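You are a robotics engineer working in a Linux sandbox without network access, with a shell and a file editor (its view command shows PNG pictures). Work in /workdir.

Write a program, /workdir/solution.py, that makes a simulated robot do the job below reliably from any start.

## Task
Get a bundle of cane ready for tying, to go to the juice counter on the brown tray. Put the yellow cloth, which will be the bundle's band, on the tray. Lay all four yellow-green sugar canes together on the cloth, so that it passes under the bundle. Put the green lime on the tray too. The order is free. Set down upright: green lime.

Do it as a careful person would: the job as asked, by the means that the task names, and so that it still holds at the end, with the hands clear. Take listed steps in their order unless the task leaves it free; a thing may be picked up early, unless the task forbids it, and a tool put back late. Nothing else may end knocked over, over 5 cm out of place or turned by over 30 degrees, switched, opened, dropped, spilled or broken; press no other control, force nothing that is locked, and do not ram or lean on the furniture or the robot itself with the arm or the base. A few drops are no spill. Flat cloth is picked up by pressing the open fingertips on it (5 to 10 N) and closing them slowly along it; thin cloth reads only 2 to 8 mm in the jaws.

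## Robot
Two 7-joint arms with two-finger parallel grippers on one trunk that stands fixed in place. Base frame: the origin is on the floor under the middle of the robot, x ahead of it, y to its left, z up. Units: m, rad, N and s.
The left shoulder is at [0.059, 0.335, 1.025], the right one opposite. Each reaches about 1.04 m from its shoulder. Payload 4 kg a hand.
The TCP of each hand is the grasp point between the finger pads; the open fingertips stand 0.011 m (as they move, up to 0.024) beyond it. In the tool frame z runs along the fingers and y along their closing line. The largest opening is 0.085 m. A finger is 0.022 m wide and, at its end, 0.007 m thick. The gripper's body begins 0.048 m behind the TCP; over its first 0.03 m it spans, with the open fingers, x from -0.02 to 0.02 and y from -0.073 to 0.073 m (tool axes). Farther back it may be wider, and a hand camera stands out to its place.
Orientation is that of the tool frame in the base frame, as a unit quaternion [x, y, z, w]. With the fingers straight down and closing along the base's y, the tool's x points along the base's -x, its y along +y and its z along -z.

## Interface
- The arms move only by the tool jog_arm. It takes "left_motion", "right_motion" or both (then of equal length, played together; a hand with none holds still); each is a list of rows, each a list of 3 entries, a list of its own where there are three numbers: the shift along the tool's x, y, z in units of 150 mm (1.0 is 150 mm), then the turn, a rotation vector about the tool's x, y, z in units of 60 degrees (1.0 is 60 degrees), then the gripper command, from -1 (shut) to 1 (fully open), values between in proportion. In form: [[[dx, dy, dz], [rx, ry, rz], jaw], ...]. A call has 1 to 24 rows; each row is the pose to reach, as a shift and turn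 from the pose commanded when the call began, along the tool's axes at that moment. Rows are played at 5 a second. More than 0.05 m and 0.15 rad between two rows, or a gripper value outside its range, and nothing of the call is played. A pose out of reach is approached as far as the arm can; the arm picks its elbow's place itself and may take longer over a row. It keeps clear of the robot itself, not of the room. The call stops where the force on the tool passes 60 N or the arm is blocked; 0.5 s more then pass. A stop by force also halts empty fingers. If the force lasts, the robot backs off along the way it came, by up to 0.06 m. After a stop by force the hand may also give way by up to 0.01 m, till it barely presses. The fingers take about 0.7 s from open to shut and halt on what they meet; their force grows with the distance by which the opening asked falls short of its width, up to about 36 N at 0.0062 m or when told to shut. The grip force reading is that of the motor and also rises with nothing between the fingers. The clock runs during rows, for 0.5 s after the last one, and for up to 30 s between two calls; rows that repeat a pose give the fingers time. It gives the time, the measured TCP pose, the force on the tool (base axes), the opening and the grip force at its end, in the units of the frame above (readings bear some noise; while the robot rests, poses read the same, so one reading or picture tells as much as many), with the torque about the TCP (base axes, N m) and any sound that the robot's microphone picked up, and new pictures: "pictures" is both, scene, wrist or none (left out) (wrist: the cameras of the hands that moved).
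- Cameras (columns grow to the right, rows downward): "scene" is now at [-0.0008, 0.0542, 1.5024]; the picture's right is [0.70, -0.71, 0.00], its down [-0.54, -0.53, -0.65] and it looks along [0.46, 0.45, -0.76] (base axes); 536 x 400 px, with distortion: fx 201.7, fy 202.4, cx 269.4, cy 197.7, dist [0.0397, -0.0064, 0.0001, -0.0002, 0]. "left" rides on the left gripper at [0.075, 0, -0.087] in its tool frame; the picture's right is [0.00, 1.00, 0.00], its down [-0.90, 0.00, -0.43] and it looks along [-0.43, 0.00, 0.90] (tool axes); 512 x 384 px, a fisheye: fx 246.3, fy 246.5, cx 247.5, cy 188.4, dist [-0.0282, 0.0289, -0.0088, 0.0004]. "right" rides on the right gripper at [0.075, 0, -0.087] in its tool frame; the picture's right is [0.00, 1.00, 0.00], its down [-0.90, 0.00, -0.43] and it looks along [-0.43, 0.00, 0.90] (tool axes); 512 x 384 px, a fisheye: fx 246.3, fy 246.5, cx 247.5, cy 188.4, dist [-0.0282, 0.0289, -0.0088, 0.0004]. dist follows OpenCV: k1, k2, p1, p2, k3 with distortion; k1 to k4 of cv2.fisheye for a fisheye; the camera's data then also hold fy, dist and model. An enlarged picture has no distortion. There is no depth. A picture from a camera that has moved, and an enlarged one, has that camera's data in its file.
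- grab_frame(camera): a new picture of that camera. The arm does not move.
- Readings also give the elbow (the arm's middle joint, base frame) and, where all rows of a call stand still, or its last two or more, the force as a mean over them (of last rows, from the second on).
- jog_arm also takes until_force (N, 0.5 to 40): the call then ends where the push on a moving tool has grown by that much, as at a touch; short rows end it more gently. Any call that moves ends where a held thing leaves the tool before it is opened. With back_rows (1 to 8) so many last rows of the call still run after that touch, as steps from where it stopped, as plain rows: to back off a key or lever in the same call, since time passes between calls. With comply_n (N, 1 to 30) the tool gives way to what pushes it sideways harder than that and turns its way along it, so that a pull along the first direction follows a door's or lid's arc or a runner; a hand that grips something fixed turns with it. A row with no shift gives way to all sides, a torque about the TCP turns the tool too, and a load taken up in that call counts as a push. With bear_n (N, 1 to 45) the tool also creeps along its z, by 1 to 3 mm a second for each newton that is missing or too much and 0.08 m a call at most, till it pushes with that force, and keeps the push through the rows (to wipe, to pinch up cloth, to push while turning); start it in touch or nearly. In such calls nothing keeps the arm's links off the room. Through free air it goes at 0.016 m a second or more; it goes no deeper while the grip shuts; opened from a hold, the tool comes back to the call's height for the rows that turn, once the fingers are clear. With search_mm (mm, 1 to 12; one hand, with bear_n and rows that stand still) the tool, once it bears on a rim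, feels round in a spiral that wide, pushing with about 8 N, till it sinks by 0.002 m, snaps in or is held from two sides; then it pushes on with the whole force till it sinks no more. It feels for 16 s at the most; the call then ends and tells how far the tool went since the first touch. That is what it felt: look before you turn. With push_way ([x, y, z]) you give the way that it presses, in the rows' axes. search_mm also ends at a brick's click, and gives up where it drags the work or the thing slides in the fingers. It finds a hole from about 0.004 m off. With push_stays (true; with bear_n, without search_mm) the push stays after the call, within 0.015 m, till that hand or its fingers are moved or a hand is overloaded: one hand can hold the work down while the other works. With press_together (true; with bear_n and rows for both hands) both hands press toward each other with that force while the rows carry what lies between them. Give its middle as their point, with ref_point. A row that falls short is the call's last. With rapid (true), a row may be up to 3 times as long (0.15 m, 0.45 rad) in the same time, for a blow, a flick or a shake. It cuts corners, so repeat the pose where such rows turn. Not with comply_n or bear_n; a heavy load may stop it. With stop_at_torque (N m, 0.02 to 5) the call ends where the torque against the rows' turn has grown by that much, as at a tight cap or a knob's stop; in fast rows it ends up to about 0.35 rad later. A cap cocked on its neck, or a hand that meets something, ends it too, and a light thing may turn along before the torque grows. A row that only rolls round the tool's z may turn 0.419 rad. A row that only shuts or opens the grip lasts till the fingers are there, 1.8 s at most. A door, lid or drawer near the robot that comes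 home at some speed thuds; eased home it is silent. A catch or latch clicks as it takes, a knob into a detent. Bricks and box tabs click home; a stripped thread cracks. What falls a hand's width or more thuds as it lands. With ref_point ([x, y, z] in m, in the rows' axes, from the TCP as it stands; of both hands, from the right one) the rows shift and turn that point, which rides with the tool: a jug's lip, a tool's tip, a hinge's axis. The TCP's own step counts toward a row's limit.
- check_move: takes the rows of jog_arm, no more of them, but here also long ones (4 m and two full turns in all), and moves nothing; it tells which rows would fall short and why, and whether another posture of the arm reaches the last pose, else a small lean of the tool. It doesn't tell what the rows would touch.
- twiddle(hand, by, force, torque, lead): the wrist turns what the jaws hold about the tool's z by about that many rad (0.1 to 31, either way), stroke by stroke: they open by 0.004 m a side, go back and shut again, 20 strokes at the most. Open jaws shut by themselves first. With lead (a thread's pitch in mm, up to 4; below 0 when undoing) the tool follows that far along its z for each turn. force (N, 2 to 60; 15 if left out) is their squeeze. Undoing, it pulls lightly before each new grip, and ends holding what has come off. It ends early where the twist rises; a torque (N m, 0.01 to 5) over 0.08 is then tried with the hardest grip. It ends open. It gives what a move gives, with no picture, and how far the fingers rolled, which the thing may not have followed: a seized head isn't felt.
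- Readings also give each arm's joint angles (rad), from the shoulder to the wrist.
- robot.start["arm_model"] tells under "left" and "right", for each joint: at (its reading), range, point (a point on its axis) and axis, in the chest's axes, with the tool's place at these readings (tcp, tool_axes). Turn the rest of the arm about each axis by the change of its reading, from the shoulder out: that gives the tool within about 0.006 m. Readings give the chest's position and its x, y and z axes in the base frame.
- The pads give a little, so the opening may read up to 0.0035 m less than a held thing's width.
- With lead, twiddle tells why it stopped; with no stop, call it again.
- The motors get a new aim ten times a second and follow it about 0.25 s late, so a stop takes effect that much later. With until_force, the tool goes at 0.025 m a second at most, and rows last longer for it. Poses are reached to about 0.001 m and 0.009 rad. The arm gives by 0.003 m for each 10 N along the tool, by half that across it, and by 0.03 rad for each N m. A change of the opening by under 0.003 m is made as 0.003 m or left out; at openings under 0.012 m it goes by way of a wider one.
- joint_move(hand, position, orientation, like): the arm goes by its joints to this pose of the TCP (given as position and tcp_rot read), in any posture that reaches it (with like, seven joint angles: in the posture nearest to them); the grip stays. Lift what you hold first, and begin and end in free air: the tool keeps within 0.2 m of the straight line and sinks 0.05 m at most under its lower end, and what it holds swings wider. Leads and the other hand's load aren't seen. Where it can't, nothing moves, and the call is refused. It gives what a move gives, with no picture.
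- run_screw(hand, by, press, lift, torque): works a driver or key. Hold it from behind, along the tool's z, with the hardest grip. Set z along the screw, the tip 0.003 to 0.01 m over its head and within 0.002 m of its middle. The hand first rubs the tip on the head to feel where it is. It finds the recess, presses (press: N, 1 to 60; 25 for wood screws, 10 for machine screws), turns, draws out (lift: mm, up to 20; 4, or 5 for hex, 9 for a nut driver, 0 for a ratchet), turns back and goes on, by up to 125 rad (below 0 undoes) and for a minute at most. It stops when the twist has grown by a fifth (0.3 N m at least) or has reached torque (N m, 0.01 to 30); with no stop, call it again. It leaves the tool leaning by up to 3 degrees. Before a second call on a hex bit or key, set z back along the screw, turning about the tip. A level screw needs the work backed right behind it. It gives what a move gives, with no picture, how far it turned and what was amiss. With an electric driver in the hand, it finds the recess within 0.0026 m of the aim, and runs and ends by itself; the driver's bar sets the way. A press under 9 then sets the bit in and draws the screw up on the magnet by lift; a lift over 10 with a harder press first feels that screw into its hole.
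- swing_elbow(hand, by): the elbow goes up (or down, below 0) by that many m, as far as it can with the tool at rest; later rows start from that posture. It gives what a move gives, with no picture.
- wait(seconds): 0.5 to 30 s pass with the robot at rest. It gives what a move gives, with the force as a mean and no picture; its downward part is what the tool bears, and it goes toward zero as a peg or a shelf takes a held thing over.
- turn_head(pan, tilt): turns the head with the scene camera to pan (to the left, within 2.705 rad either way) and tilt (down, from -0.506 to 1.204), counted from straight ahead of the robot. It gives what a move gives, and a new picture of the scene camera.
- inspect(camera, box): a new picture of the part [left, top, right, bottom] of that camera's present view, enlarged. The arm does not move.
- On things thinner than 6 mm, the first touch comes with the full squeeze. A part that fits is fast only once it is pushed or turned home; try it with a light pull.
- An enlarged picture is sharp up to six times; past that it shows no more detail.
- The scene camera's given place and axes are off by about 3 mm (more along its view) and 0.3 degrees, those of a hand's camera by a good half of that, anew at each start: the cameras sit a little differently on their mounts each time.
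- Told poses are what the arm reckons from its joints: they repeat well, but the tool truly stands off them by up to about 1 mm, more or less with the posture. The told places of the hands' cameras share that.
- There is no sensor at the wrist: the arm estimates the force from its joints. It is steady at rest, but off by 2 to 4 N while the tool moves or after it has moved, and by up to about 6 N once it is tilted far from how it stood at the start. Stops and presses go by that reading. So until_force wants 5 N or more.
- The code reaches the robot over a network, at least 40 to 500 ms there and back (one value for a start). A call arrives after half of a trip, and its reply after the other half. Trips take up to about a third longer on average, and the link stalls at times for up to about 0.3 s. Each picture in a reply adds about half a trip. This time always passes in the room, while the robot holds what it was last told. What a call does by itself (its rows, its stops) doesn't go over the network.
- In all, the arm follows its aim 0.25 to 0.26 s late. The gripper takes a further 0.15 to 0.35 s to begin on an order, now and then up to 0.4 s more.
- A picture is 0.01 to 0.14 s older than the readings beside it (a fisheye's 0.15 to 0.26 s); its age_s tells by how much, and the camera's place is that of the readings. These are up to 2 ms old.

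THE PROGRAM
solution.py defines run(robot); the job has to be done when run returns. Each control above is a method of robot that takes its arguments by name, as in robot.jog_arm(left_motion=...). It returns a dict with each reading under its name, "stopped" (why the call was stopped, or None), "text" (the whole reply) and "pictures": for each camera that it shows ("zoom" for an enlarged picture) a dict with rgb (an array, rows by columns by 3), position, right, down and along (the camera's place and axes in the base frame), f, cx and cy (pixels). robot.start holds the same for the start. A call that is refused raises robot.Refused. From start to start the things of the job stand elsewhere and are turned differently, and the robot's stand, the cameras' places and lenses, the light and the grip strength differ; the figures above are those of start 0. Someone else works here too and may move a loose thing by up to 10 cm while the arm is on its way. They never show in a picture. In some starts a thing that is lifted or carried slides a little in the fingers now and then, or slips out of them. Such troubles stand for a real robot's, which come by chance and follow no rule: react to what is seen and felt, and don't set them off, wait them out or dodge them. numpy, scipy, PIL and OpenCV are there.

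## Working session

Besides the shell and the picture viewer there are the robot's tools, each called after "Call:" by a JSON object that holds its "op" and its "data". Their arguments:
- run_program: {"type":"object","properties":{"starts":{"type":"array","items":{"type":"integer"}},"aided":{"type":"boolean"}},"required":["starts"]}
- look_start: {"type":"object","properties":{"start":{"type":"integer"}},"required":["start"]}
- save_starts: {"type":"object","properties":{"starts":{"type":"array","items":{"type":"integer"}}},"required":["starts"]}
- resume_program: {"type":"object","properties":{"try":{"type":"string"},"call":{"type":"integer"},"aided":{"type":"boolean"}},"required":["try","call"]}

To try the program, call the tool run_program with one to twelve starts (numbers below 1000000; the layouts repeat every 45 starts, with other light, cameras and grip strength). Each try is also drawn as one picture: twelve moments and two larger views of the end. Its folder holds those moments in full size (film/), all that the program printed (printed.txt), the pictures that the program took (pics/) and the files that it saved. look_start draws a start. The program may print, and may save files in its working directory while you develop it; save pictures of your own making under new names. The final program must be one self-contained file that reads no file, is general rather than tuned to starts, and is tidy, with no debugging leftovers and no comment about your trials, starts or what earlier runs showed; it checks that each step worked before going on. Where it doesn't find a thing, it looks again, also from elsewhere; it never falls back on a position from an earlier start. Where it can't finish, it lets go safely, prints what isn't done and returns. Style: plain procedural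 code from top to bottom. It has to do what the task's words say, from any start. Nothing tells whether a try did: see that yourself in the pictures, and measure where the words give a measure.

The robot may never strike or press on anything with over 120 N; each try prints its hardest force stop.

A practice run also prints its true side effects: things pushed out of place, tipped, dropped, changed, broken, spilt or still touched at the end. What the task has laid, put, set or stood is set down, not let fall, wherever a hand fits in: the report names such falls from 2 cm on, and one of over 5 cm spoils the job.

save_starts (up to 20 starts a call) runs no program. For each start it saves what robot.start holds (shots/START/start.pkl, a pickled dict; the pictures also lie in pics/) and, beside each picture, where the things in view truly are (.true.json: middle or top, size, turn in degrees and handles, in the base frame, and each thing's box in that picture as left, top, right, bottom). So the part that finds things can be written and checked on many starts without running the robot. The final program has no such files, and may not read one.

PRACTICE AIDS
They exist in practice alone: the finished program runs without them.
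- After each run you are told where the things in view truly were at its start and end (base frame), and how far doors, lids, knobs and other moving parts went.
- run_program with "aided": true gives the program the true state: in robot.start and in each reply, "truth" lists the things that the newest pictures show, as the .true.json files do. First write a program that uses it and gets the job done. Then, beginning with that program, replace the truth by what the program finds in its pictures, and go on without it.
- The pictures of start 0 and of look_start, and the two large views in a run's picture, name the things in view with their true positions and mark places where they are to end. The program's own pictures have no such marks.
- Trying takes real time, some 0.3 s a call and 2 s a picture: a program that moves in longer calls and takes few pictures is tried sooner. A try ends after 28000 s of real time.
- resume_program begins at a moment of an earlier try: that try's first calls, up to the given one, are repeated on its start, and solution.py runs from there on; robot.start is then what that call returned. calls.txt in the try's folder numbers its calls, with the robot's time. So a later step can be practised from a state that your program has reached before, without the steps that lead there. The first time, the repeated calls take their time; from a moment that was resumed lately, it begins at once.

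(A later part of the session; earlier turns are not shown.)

View /workdir/runs/009_start2/film.png

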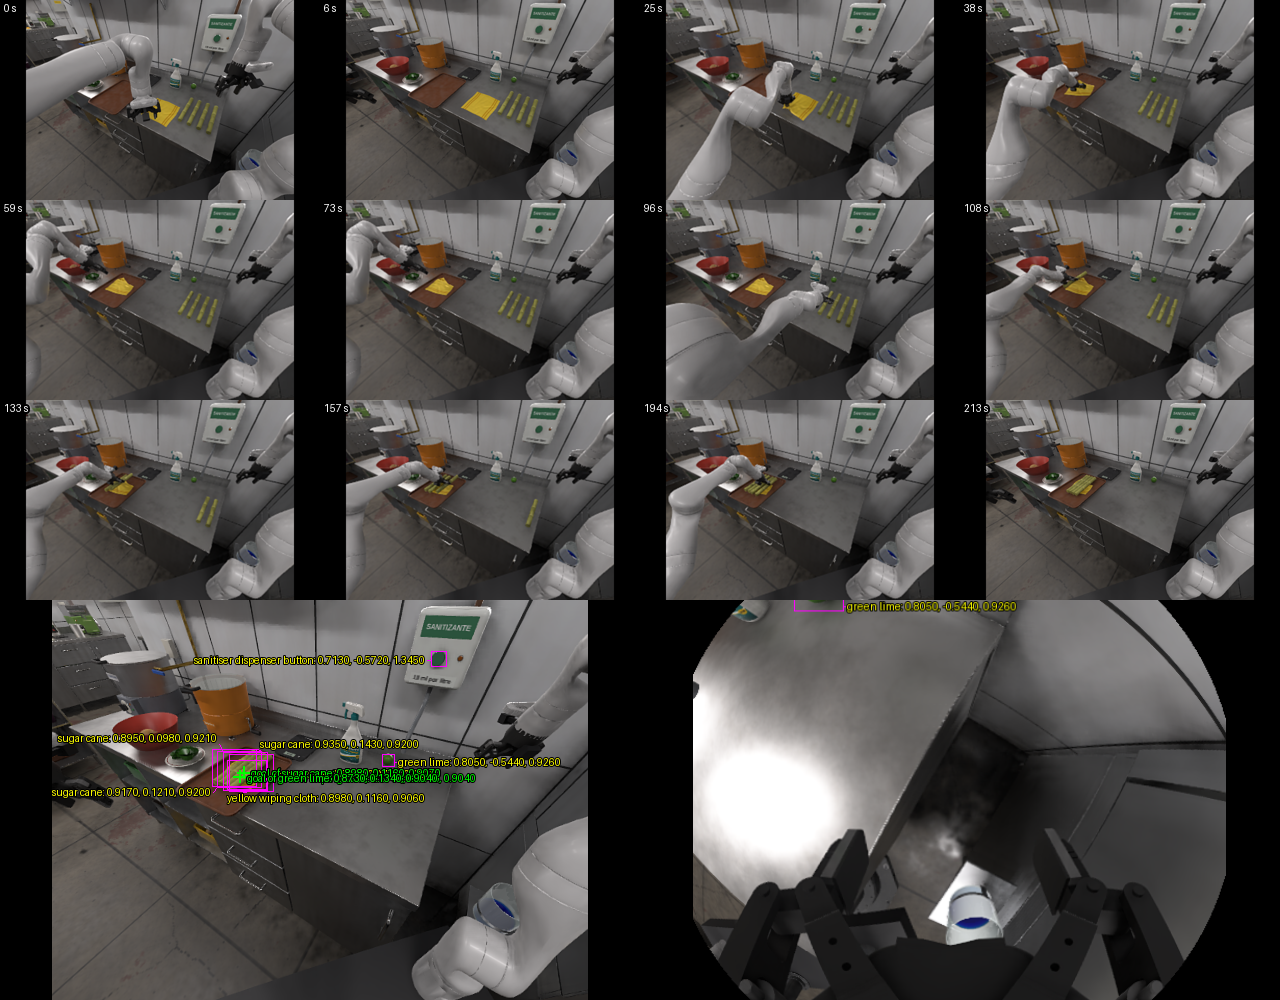

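```bash
cd /workdir && cat src/1_head.py
```

```text
"""Get a bundle of cane ready for tying.

The cloth is drawn onto the tray by one corner and squared up, the lime is set down beside it, and
the four canes are laid across the cloth and pushed together. What the hand at the tray cannot reach
is first brought nearer by the other hand. The tray is looked at after every step, and what is seen
there decides the next one.

Lengths are in m and angles in rad, in the base frame. A thing is a dict with its "kind", its middle
"at" and its "yaw", the direction of its first size. A waypoint is (position, rotation, opening).
"""
import cv2
import numpy as np
from scipy.optimize import least_squares
from scipy.spatial.transform import Rotation

UP = np.array([0.0, 0.0, 1.0])

# The things
COUNTER = 0.90
TRAY_FLOOR = COUNTER + 0.004
TRAY_RIM = COUNTER + 0.018
RIM_WIDTH = 0.0205
CLOTH_THICKNESS = 0.0015
CANE_RADIUS = 0.0145
LIME_RADIUS = 0.026
HALF_SIZE = {"tray": (0.2065, 0.1565), "cloth": (0.11, 0.11), "cane": (0.13, CANE_RADIUS),
             "lime": (LIME_RADIUS, LIME_RADIUS), "bottle": (0.03, 0.055)}
CANES = 4

# The robot
SIDE = {"left": 1, "right": -1}
OTHER = {"left": "right", "right": "left"}
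WRIST_TO_TCP = 0.309
WRIST_REACH = 0.71
MOST_TILT = 1.15
FULL_OPENING = 0.085
HALF_FINGER = 0.011
FINGER_THICKNESS = 0.007
CAMERA_AT = np.array([0.075, 0.0, -0.087])
CAMERA_ALONG = np.array([-0.43, 0.0, 0.90])

# The handling
CARRY_HEIGHT = 0.04
SLOT_PITCH = 0.042  # a cane and room for a finger
LEAST_TILT = {"cane": 0.3, "lime": 0.75}  # the lime may lie at the back, under what hangs on the wall
PINCH_INSET = 0.03

state = {}


class Trouble(Exception):
    """A step went wrong: the hands let go and the counter is looked at anew."""


# ---------------------------------------------------------------- geometry

def unit(heading):
    return np.array([np.cos(heading), np.sin(heading), 0.0])


def heading_of(vector):
    return float(np.arctan2(vector[1], vector[0]))


def wrap(angle, period=2 * np.pi):
    return (angle + period / 2) % period - period / 2


def at_height(point, z):
    return np.array([point[0], point[1], z])


def apart(a, b):
    return float(np.hypot(a[0] - b[0], a[1] - b[1]))


def local(points, origin, heading):
    """Offsets of points from the origin: along the heading, and to its left."""
    offset = np.asarray(points)[..., :2] - origin[:2]
    return offset @ unit(heading)[:2], offset @ unit(heading + np.pi / 2)[:2]


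def box_distance(points, thing):
    """Distance of points from a thing's outline seen from above; below 0 inside."""
    along, across = local(points, thing["at"], thing["yaw"])
    half = HALF_SIZE[thing["kind"]]
    dx, dy = np.abs(along) - half[0], np.abs(across) - half[1]
    return np.hypot(np.maximum(dx, 0), np.maximum(dy, 0)) + np.minimum(np.maximum(dx, dy), 0)


def gap(thing, other):
    """Free space between a cane or the lime and another thing."""
    length, radius = HALF_SIZE[thing["kind"]]
    axis = thing["at"] + np.linspace(-1, 1, 25)[:, None] * (length - radius) * unit(thing["yaw"])
    return box_distance(axis, other).min() - radius


def on_tray(point, margin=0.0):
    return state["tray"] is not None and box_distance(point, state["tray"]) < -margin


def support_height(point):
    return TRAY_FLOOR if on_tray(point) else COUNTER


# ---------------------------------------------------------------- moving

def pose(hand):
    reading = state["reading"]
    return np.array(reading[hand + "_position"]), Rotation.from_quat(reading[hand + "_tcp_rot"]).as_matrix()


def opening_of(hand):
    return state["reading"][hand + "_opening"]


def holds(hand):
    """Whether something keeps the jaws wider than they were told."""
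    asked = state["jaw"][hand]
    return opening_of(hand) > asked + (0.004 if asked else 0.001)


def radial(hand, point):
    return heading_of(point - state["shoulder"][hand])


def tool_frame(heading, tilt):
    """Fingers down, leaning forward along the heading and closing across it; the camera is on top."""
    return Rotation.from_euler("ZY", [heading, -tilt]).as_matrix() @ np.diag([1.0, -1.0, -1.0])


def fingertip_reach(opening):
    """How far the fingertips stand beyond the TCP."""
    return float(np.interp(opening, [0, 0.03, 0.05, 0.07, 0.085], [0.0237, 0.023, 0.0205, 0.016, 0.011]))


def tips_at(point, rotation, opening):
    """Waypoint with the lowest edge of the fingertips at the point."""
    drop = HALF_FINGER * abs(rotation[2, 0]) + (opening / 2 + FINGER_THICKNESS) * abs(rotation[2, 1])
    return point - fingertip_reach(opening) * rotation[:, 2] + drop * UP, rotation, opening


def raised(waypoint, height):
    return waypoint[0] + height * UP, waypoint[1], waypoint[2]


def here(hand):
    return (*pose(hand), state["jaw"][hand])


def reaches(hand, position, rotation):
    return np.linalg.norm(position - WRIST_TO_TCP * rotation[:, 2] - state["shoulder"][hand]) < WRIST_REACH


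def least_tilt(hand, point, heading, lowest):
    """The least tilt at which the fingers get to the point and a little above it; inf if none will do."""
    for tilt in np.arange(lowest, MOST_TILT, 0.02):
        rotation = tool_frame(heading, tilt)
        if reaches(hand, point + 0.045 * UP - 0.015 * rotation[:, 2], rotation):
            return tilt
    return np.inf


def leaning(hand, point, heading):
    """Waypoint with the shut fingertips at the point, the tool leaning outward as far as reach needs."""
    axis = np.cross(unit(radial(hand, point)), UP)
    for lean in np.arange(0, MOST_TILT, 0.02):
        waypoint = tips_at(point, Rotation.from_rotvec(lean * axis).as_matrix() @ tool_frame(heading, 0.15), 0)
        if reaches(hand, *waypoint[:2]):
            break
    return waypoint


def looking_at(hand, target, heading, lowest, distance):
    """Waypoint with the target in the middle of the hand's picture."""
    for tilt in np.arange(min(lowest, MOST_TILT), MOST_TILT + 0.15, 0.03):
        rotation = tool_frame(heading, tilt)
        position = target - rotation @ (distance * CAMERA_ALONG + CAMERA_AT)
        if reaches(hand, position, rotation):
            break
    return position, rotation, FULL_OPENING


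def standby(hand):
    heading = state["ahead"] + 0.45 * SIDE[hand]
    position = at_height(state["shoulder"][hand] + 0.5 * unit(heading), COUNTER + 0.22)
    return position, tool_frame(state["ahead"], 0.3), FULL_OPENING


def way_to(hand, waypoint):
    """Path to a waypoint that first lifts a low hand clear of the things."""
    rise = COUNTER + 0.1 - pose(hand)[0][2]
    return [raised(here(hand), rise), waypoint] if rise > 0.01 else [waypoint]


def rows_along(hand, path, step):
    """The path cut into short rows; the tool rolls the way that suits its last joint."""
    position, rotation = pose(hand)
    joint = state["reading"][hand + "_joint angles"][6]
    rows = []
    for goal, goal_rotation, opening in path:
        turn = Rotation.from_matrix(rotation.T @ goal_rotation)
        roll = min(2 * np.arctan2(*turn.as_quat()[2:]) + 2 * np.pi * np.arange(-1, 2),
                   key=lambda angle: abs(joint + SIDE[hand] * angle) + 0.5 * abs(angle))
        swing = (turn * Rotation.from_rotvec([0, 0, -roll])).as_rotvec()
        count = int(max(np.linalg.norm(goal - position) / step, np.hypot(np.linalg.norm(swing), roll) / 0.14)) + 1
        for share in np.arange(1, count + 1) / count:
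            part = Rotation.from_rotvec(share * swing) * Rotation.from_rotvec([0, 0, share * roll])
            rows.append((position + share * (goal - position), rotation @ part.as_matrix(), opening))
        position, rotation, joint = goal, goal_rotation, joint + SIDE[hand] * roll
    return rows


def jog_row(base, row):
    return [(base[1].T @ (row[0] - base[0]) / 0.15).tolist(),
            (Rotation.from_matrix(base[1].T @ row[1]).as_rotvec() / np.radians(60)).tolist(),
            float(np.clip(2 * row[2] / FULL_OPENING - 1, -1, 1))]


def move(robot, paths, step=0.045, pictures="none", **guard):
    """Take each hand in paths through its waypoints. Only a guarded move may end early."""
    rows = {hand: rows_along(hand, path, step) for hand, path in paths.items()}
    count = max(map(len, rows.values())) + (0 if guard else 2)
    rows = {hand: rows[hand] + rows[hand][-1:] * (count - len(rows[hand])) for hand in rows}
    base = {hand: pose(hand) for hand in rows}
    for first in range(0, count, 24):
        last = min(first + 24, count)
        motions = {hand + "_motion": [jog_row(base[hand], row) for row in rows[hand][first:last]] for hand in rows}
        reply = state["reading"] = robot.jog_arm(**motions, pictures=pictures if last == count else "none", **guard)
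        base = {hand: rows[hand][last - 1] for hand in rows}
        state["jaw"].update({hand: base[hand][2] for hand in rows})
        if reply["stopped"] and guard:
            return
        if reply["stopped"]:
            raise Trouble(reply["stopped"])
    for hand in rows:
        if not guard and np.linalg.norm(pose(hand)[0] - base[hand][0]) > 0.03:
            raise Trouble(f"the {hand} hand fell short")


def set_jaws(robot, hand, opening):
    """Open or shut the jaws on the spot, and give them time to get there."""
    row = (*pose(hand), opening)
    state["reading"] = robot.jog_arm(**{hand + "_motion": [jog_row(row, row)]}, pictures="none")
    state["jaw"][hand] = opening


def lower(robot, hand, waypoint, slack):
    """Go down gently until the tool touches, and return how far above the waypoint that was.

    The force reading wanders, so a touch more than slack above it is tried once more, a little harder.
    """
    for force in (5, 8):
        move(robot, {hand: [waypoint]}, step=0.005, until_force=force)
        height = pose(hand)[0][2] - waypoint[0][2]
        if height < slack:
            break
    return height
```

```bash
cd /workdir && cat src/2_see.py
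```

```text
# ---------------------------------------------------------------- seeing

def project(picture, points):
    """Columns and rows at which points appear in a picture."""
    offset = np.asarray(points, float) - picture["position"]
    x, y, z = offset @ picture["right"], offset @ picture["down"], offset @ picture["along"]
    k, sideways = picture["dist"], np.hypot(x, y) + 1e-12
    if picture["model"] == "fisheye":
        r = np.minimum(np.arctan2(sideways, z), 1.5)
        r = r * np.polyval([k[3], k[2], k[1], k[0], 1], r ** 2)
    else:
        r = np.tan(np.minimum(np.arctan2(sideways, z), 1.1))
        r = np.where(r < 1.9, r * np.polyval([k[4], k[1], k[0], 1], r ** 2), 9)
    return picture["f"] * r * x / sideways + picture["cx"], picture["fy"] * r * y / sideways + picture["cy"]


def chroma(rgb):
    """Log ratios of red and of blue to green, which hardly change with the brightness."""
    logs = np.log(rgb + 6)
    return logs[..., 0] - logs[..., 1], logs[..., 2] - logs[..., 1]


def colour_cast(rgb, earlier):
    """Chroma of a picture's greys, sought near the camera's earlier one if there is any."""
    red, blue = chroma(rgb)
    usable = (rgb[..., 1] > 40) & (rgb.max(axis=2) < 240)
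    cast = np.zeros(2) if earlier is None else earlier
    for radius in (0.3, 0.15, 0.08) if earlier is None else (0.07,):
        grey = usable & (np.hypot(red - cast[0], blue - cast[1]) < radius)
        if grey.sum() > 3000:
            cast = np.array([np.median(red[grey]), np.median(blue[grey])])
    return cast


def gripper_mask(picture, hand):
    """The pixels of a hand's picture that its gripper covers or that lie outside the lens's circle."""
    position, rotation = pose(hand)
    inner, tip = opening_of(hand) / 2, fingertip_reach(opening_of(hand))
    half = np.array([(0.035, 0, -0.061), (0.035, min(0.01, 0.4 * inner), -0.061),
                     (-0.011, inner - 0.003, tip - 0.045), (-0.011, inner, tip), (0.009, inner, tip - 0.002),
                     (0.009, inner + 0.008, tip - 0.002), (0.011, inner + 0.011, tip - 0.018),
                     (0.013, inner + 0.012, tip - 0.039), (0.013, inner + 0.03, tip - 0.044),
                     (0.013, 0.06 + 0.4 * inner, -0.066), (0.013, 0.08, -0.1), (0.04, 0, -0.11)])
    outline = np.vstack([np.linspace(a, b, 6) for a, b in zip(half, half[1:])])
    outline = np.vstack([outline, outline[::-1] * [1, -1, 1]])
    mask = np.ones(picture["rgb"].shape[:2], np.uint8)
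    cv2.circle(mask, (int(picture["cx"]), int(picture["cy"])), int(1.05 * picture["f"]), 0, -1)
    pixels = np.column_stack(project(picture, position + outline @ rotation.T))
    cv2.fillPoly(mask, [np.round(pixels).astype(np.int32)], 1)
    return cv2.dilate(mask, np.ones((7, 7), np.uint8))


def arms_mask(picture):
    """The pixels of the head's picture that the arms cover."""
    mask = np.zeros(picture["rgb"].shape[:2], np.uint8)
    for hand in SIDE:
        position, rotation = pose(hand)
        joints = [state["shoulder"][hand], np.array(state["reading"][hand + "_elbow"]),
                  position - WRIST_TO_TCP * rotation[:, 2], position - 0.04 * rotation[:, 2]]
        for point in np.vstack([np.linspace(a, b, 12) for a, b in zip(joints, joints[1:])]):
            column, row = project(picture, point)
            depth = max(0.15, (point - picture["position"]) @ picture["along"])
            cv2.circle(mask, (int(column), int(row)), int(0.06 * picture["f"] / depth), 1, -1)
    return mask


def latest_picture(camera):
    """That camera's picture in the last reading, made ready for top_view."""
    picture = dict(state["reading"]["pictures"][camera])
    picture["smooth"] = cv2.GaussianBlur(picture["rgb"].astype(np.float32), (0, 0), 0.6)
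    picture["cast"] = state["cast"][camera] = colour_cast(picture["smooth"], state["cast"].get(camera))
    picture["hidden"] = arms_mask(picture) if camera == "scene" else gripper_mask(picture, camera)
    return picture


def top_view(picture, centre, reach, cell):
    """The level plane through centre as the picture shows it, sorted by colour."""
    steps = np.arange(-reach, reach, cell)
    x, y = np.meshgrid(centre[0] + steps, centre[1] + steps)
    points = np.dstack([x, y, np.full_like(x, centre[2])])
    columns, rows = (pixels.astype(np.float32) for pixels in project(picture, points))
    rgb = cv2.remap(picture["smooth"], columns, rows, cv2.INTER_LINEAR)
    known = cv2.remap(1 - picture["hidden"], columns, rows, cv2.INTER_NEAREST) > 0
    red, blue = chroma(rgb)
    red, yellow = red - picture["cast"][0], picture["cast"][1] - blue
    cloth = (yellow > 0.45) & (red > 0.09 - 0.3 * (yellow - 0.55)) & (red > -0.08) & (red < 0.3 * yellow)
    colours = {
        "cloth": cloth,
        "cane": (yellow > 0.27) & (yellow < 1.0) & (np.abs(red) < 0.1) & (red < 0.17 * yellow) & ~cloth,
        "lime": (yellow > 0.3) & (red < -0.22 * yellow) & (red > -0.9 * yellow),
        "tray": (red > 0.17) & (yellow > 0.15 * red) & (yellow < 1.15 * red),
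        "deep brown": (red - 0.6 * yellow > 0.18) & (yellow > 0.3 * red) & (red < 0.6),
        "label": (red < -0.3) & (yellow < -0.5 * red),
    }
    view = {kind: mask & known & (rgb.max(axis=2) > 14) for kind, mask in colours.items()}
    view.update(points=points, known=known, cell=cell, eye=picture["position"])
    return view


def disc(diameter, cell):
    size = max(3, int(round(diameter / cell)) | 1)
    return cv2.getStructuringElement(cv2.MORPH_ELLIPSE, (size, size))


def cleaned(view, kind):
    """A colour's mask without specks, thin fringes and pinholes."""
    mask = cv2.morphologyEx(view[kind].astype(np.uint8), cv2.MORPH_CLOSE, disc(0.004, view["cell"]))
    width = 0.005 if kind in ("tray", "label") else 0.011
    return cv2.morphologyEx(mask, cv2.MORPH_OPEN, disc(width, view["cell"])) > 0


def shape_points(kind):
    """Points, about a thing's middle, whose hull is its shape."""
    length, width = HALF_SIZE[kind]
    turn = np.linspace(0, 2 * np.pi, 24, endpoint=False) + 0.01
    cos, sin = np.cos(turn), np.sin(turn)
    if kind == "lime":
        return length * np.array([(c * np.cos(up), s * np.cos(up), np.sin(up))
                                  for up in np.linspace(-1.4, 1.4, 13) for c, s in zip(cos, sin)])
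    if kind == "cane":
        return np.array([(end, width * c, width * s) for end in (-length, length) for c, s in zip(cos, sin)])
    corner = 0.03 if kind == "tray" else 0.0
    return np.column_stack([np.sign(cos) * (length - corner) + corner * cos,
                            np.sign(sin) * (width - corner) + corner * sin, 0 * turn])


def outside_silhouette(points, shape, place, z, eye):
    """Distance of points on the plane z from the silhouette that a shape at (x, y, yaw) casts on it."""
    cos, sin = np.cos(place[2]), np.sin(place[2])
    body = shape @ np.array([[cos, sin, 0], [-sin, cos, 0], [0, 0, 1]]) + [place[0], place[1], z]
    flat = eye[:2] + (body[:, :2] - eye[:2]) * ((z - eye[2]) / (body[:, 2:] - eye[2]))
    hull = flat[cv2.convexHull((flat - place[:2]).astype(np.float32), returnPoints=False)[:, 0]]
    sides = np.roll(hull, -1, axis=0) - hull
    normals = sides[:, ::-1] * [1, -1] / (np.linalg.norm(sides, axis=1, keepdims=True) + 1e-12)
    return (points[..., :2] @ normals.T - np.sum(normals * hull, axis=1)).max(axis=-1)


def best_match(view, kind, mask, cover):
    """Rough (x, y, yaw) at which the thing's box best fills the mask, and the share that it fills."""
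    length, width = HALF_SIZE[kind]
    stride = max(1, int(round((0.004 if kind == "cane" else 0.009) / view["cell"])))
    cell = stride * view["cell"]
    margin = int(0.08 / view["cell"])
    crop = (slice(max(0, rows.min() - margin), rows.max() + margin, stride),
            slice(max(0, columns.min() - margin), columns.max() + margin, stride))
    hit = mask[crop].astype(np.float32)
    gain = hit - (view["known"] & (mask == 0) & ~cover)[crop]
    steps = np.arange(-int(np.hypot(length, width) / cell) - 3, int(np.hypot(length, width) / cell) + 4) * cell
    grid = np.dstack(np.meshgrid(steps, steps))
    best = (-np.inf, None)
    for yaw in np.arange(0, np.pi / 2 if length == width else np.pi, 0.06):
        distance = box_distance(grid, {"kind": kind, "at": np.zeros(3), "yaw": yaw})
        inside = np.clip(0.5 - distance / cell, 0, 1).astype(np.float32)
        fringe = ((distance > cell) & (distance < 3 * cell)).astype(np.float32)
        score = (cv2.filter2D(gain, -1, inside, borderType=cv2.BORDER_CONSTANT)
                 - 0.4 * cv2.filter2D(hit, -1, fringe, borderType=cv2.BORDER_CONSTANT)) / inside.sum()
        peak = np.unravel_index(score.argmax(), score.shape)
        if score[peak] > best[0]:
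            best = (score[peak], np.array([*view["points"][crop][peak][:2], yaw]))
    return best[1], best[0]


def fit_outline(view, kind, mask, cover, place):
    """The thing whose silhouette follows the mask's free edges, starting from a rough (x, y, yaw)."""
    z, shape, square = view["points"][0, 0, 2], shape_points(kind), np.ones((3, 3), np.uint8)
    free = view["known"] & ~mask & ~cover
    edge = ((mask & (cv2.dilate(free.astype(np.uint8), square) > 0))
            | (free & (cv2.dilate(mask.astype(np.uint8), square) > 0)))
    points = view["points"][edge]
    for band in (0.02, 0.008):
        near = points[np.abs(outside_silhouette(points, shape, place, z, view["eye"])) < band]
        if len(near) < 12:
            return None
        near, start = near[::len(near) // 700 + 1], place
        place = start + least_squares(
            lambda step: np.r_[outside_silhouette(near, shape, start + step, z, view["eye"]), 0.05 * step],
            np.zeros(3), loss="soft_l1", f_scale=band / 5, x_scale=[1, 1, 8], max_nfev=20).x
    thing = {"kind": kind, "at": at_height(place, z), "yaw": place[2]}
    around = box_distance(view["points"], thing) < 0.05
    distance = np.full(mask.shape, 1.0)
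    distance[around] = outside_silhouette(view["points"][around], shape, place, z, view["eye"])
    inside, fringe = distance < 0, (distance > 0.005) & (distance < 0.013)
    thing["shown"] = (inside & mask).sum() / max(1, inside.sum())
    thing["missing"] = (inside & free).sum() / max(1, inside.sum())
    thing["spill"] = (fringe & mask).sum() / max(1, fringe.sum())
    thing["cells"] = distance < 0.001
    return thing


def find_tray(picture, near, reach):
    view = top_view(picture, at_height(near, TRAY_RIM - 0.002), reach + 0.27, 0.002 + reach / 250)
    mask = cleaned(view, "tray")
    if mask.sum() * view["cell"] ** 2 < 0.015:
        return None
    load = cleaned(view, "cloth") | cleaned(view, "cane") | cleaned(view, "lime")
    cover = cv2.dilate(load.astype(np.uint8), disc(0.015, view["cell"])) > 0
    weights = mask * np.where(view["deep brown"], 1.0, 0.25)  # reflections in the counter are paler
    tray = fit_outline(view, "tray", mask, cover, best_match(view, "tray", weights, cover)[0])
    return tray if tray and tray["shown"] > 0.15 and tray["missing"] < 0.3 and tray["spill"] < 0.4 else None


def find_cloth(picture, near, reach):
    """The cloth, with the "outline", "middle" and "area" (1 when open) of what shows of it."""
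    view = top_view(picture, at_height(near, support_height(near) + CLOTH_THICKNESS), reach + 0.18,
                    0.002 + reach / 250)
    mask = cleaned(view, "cloth")
    if mask.sum() * view["cell"] ** 2 < 0.004:
        return None
    cover = cv2.dilate(cleaned(view, "cane").astype(np.uint8), disc(0.012, view["cell"])) > 0
    cloth = fit_outline(view, "cloth", mask, cover, best_match(view, "cloth", mask, cover)[0])
    if cloth is None or cloth["shown"] < 0.08:
        return None
    labels = cv2.connectedComponents(mask.astype(np.uint8))[1]
    points = view["points"][np.isin(labels, np.unique(labels[mask & cloth["cells"]]))]
    cloth["outline"] = cv2.convexHull(points[:, :2].astype(np.float32))[:, 0].astype(float)
    cloth["middle"] = points.mean(axis=0)
    cloth["area"] = len(points) * view["cell"] ** 2 / (2 * HALF_SIZE["cloth"][0]) ** 2
    return cloth


def settled(thing, eye):
    """A cane or the lime, moved along the line of sight until it rests on what is under it."""
    z = support_height(thing["at"]) + HALF_SIZE[thing["kind"]][1]
    return dict(thing, at=eye + (thing["at"] - eye) * (z - eye[2]) / (thing["at"][2] - eye[2]))


def find_canes(picture, near, reach):
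    view = top_view(picture, at_height(near, support_height(near) + CANE_RADIUS), reach + 0.16,
                    0.0015 + reach / 300)
    mask, cover = cleaned(view, "cane"), np.zeros_like(view["known"])
    canes = []
    for _ in range(CANES + 2):
        if mask.sum() * view["cell"] ** 2 < 0.002:
            break
        place, share = best_match(view, "cane", mask, cover)
        cane = fit_outline(view, "cane", mask, cover, place) if share > 0.2 else None
        if cane is None:
            break
        mask = cv2.morphologyEx((mask & ~cane["cells"]).astype(np.uint8), cv2.MORPH_OPEN,
                                disc(0.011, view["cell"])) > 0
        if cane["shown"] > 0.35 and cane["missing"] < 0.3:
            canes.append(settled(cane, view["eye"]))
    return canes


def find_lime(picture, near, reach):
    view = top_view(picture, at_height(near, support_height(near) + LIME_RADIUS), reach + 0.06,
                    0.001 + reach / 300)
    count, labels, stats, _ = cv2.connectedComponentsWithStats(cleaned(view, "lime").astype(np.uint8))
    limes = []
    for label in range(1, count):
        if not 0.0007 < stats[label, cv2.CC_STAT_AREA] * view["cell"] ** 2 < 0.007:
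            continue
        blob = np.zeros(labels.shape, np.uint8)
        cv2.fillConvexPoly(blob, cv2.convexHull(cv2.findNonZero((labels == label).astype(np.uint8))), 1)
        place = np.array([*view["points"][blob > 0].mean(axis=0)[:2], 0.0])
        lime = fit_outline(view, "lime", blob > 0, np.zeros_like(view["known"]), place)
        if lime and lime["shown"] > 0.4 and lime["missing"] < 0.3 and lime["spill"] < 0.1:
            limes.append(settled(lime, view["eye"]))
    return min(limes, key=lambda lime: lime["missing"] + lime["spill"], default=None)


def find_bottle(picture, near, reach):
    """The spray bottle, from the lower edge of its teal label."""
    view = top_view(picture, at_height(near, COUNTER + 0.012), reach, 0.003)
    points = view["points"][cleaned(view, "label")]
    if len(points) < 150:
        return None
    distance = np.linalg.norm(points - view["eye"], axis=1)
    front = points[distance < np.percentile(distance, 1) + 0.025].mean(axis=0)
    foot = at_height(front + 0.008 * unit(heading_of(front - view["eye"])), COUNTER)
    return {"kind": "bottle", "at": foot, "yaw": state["axis"]}
```

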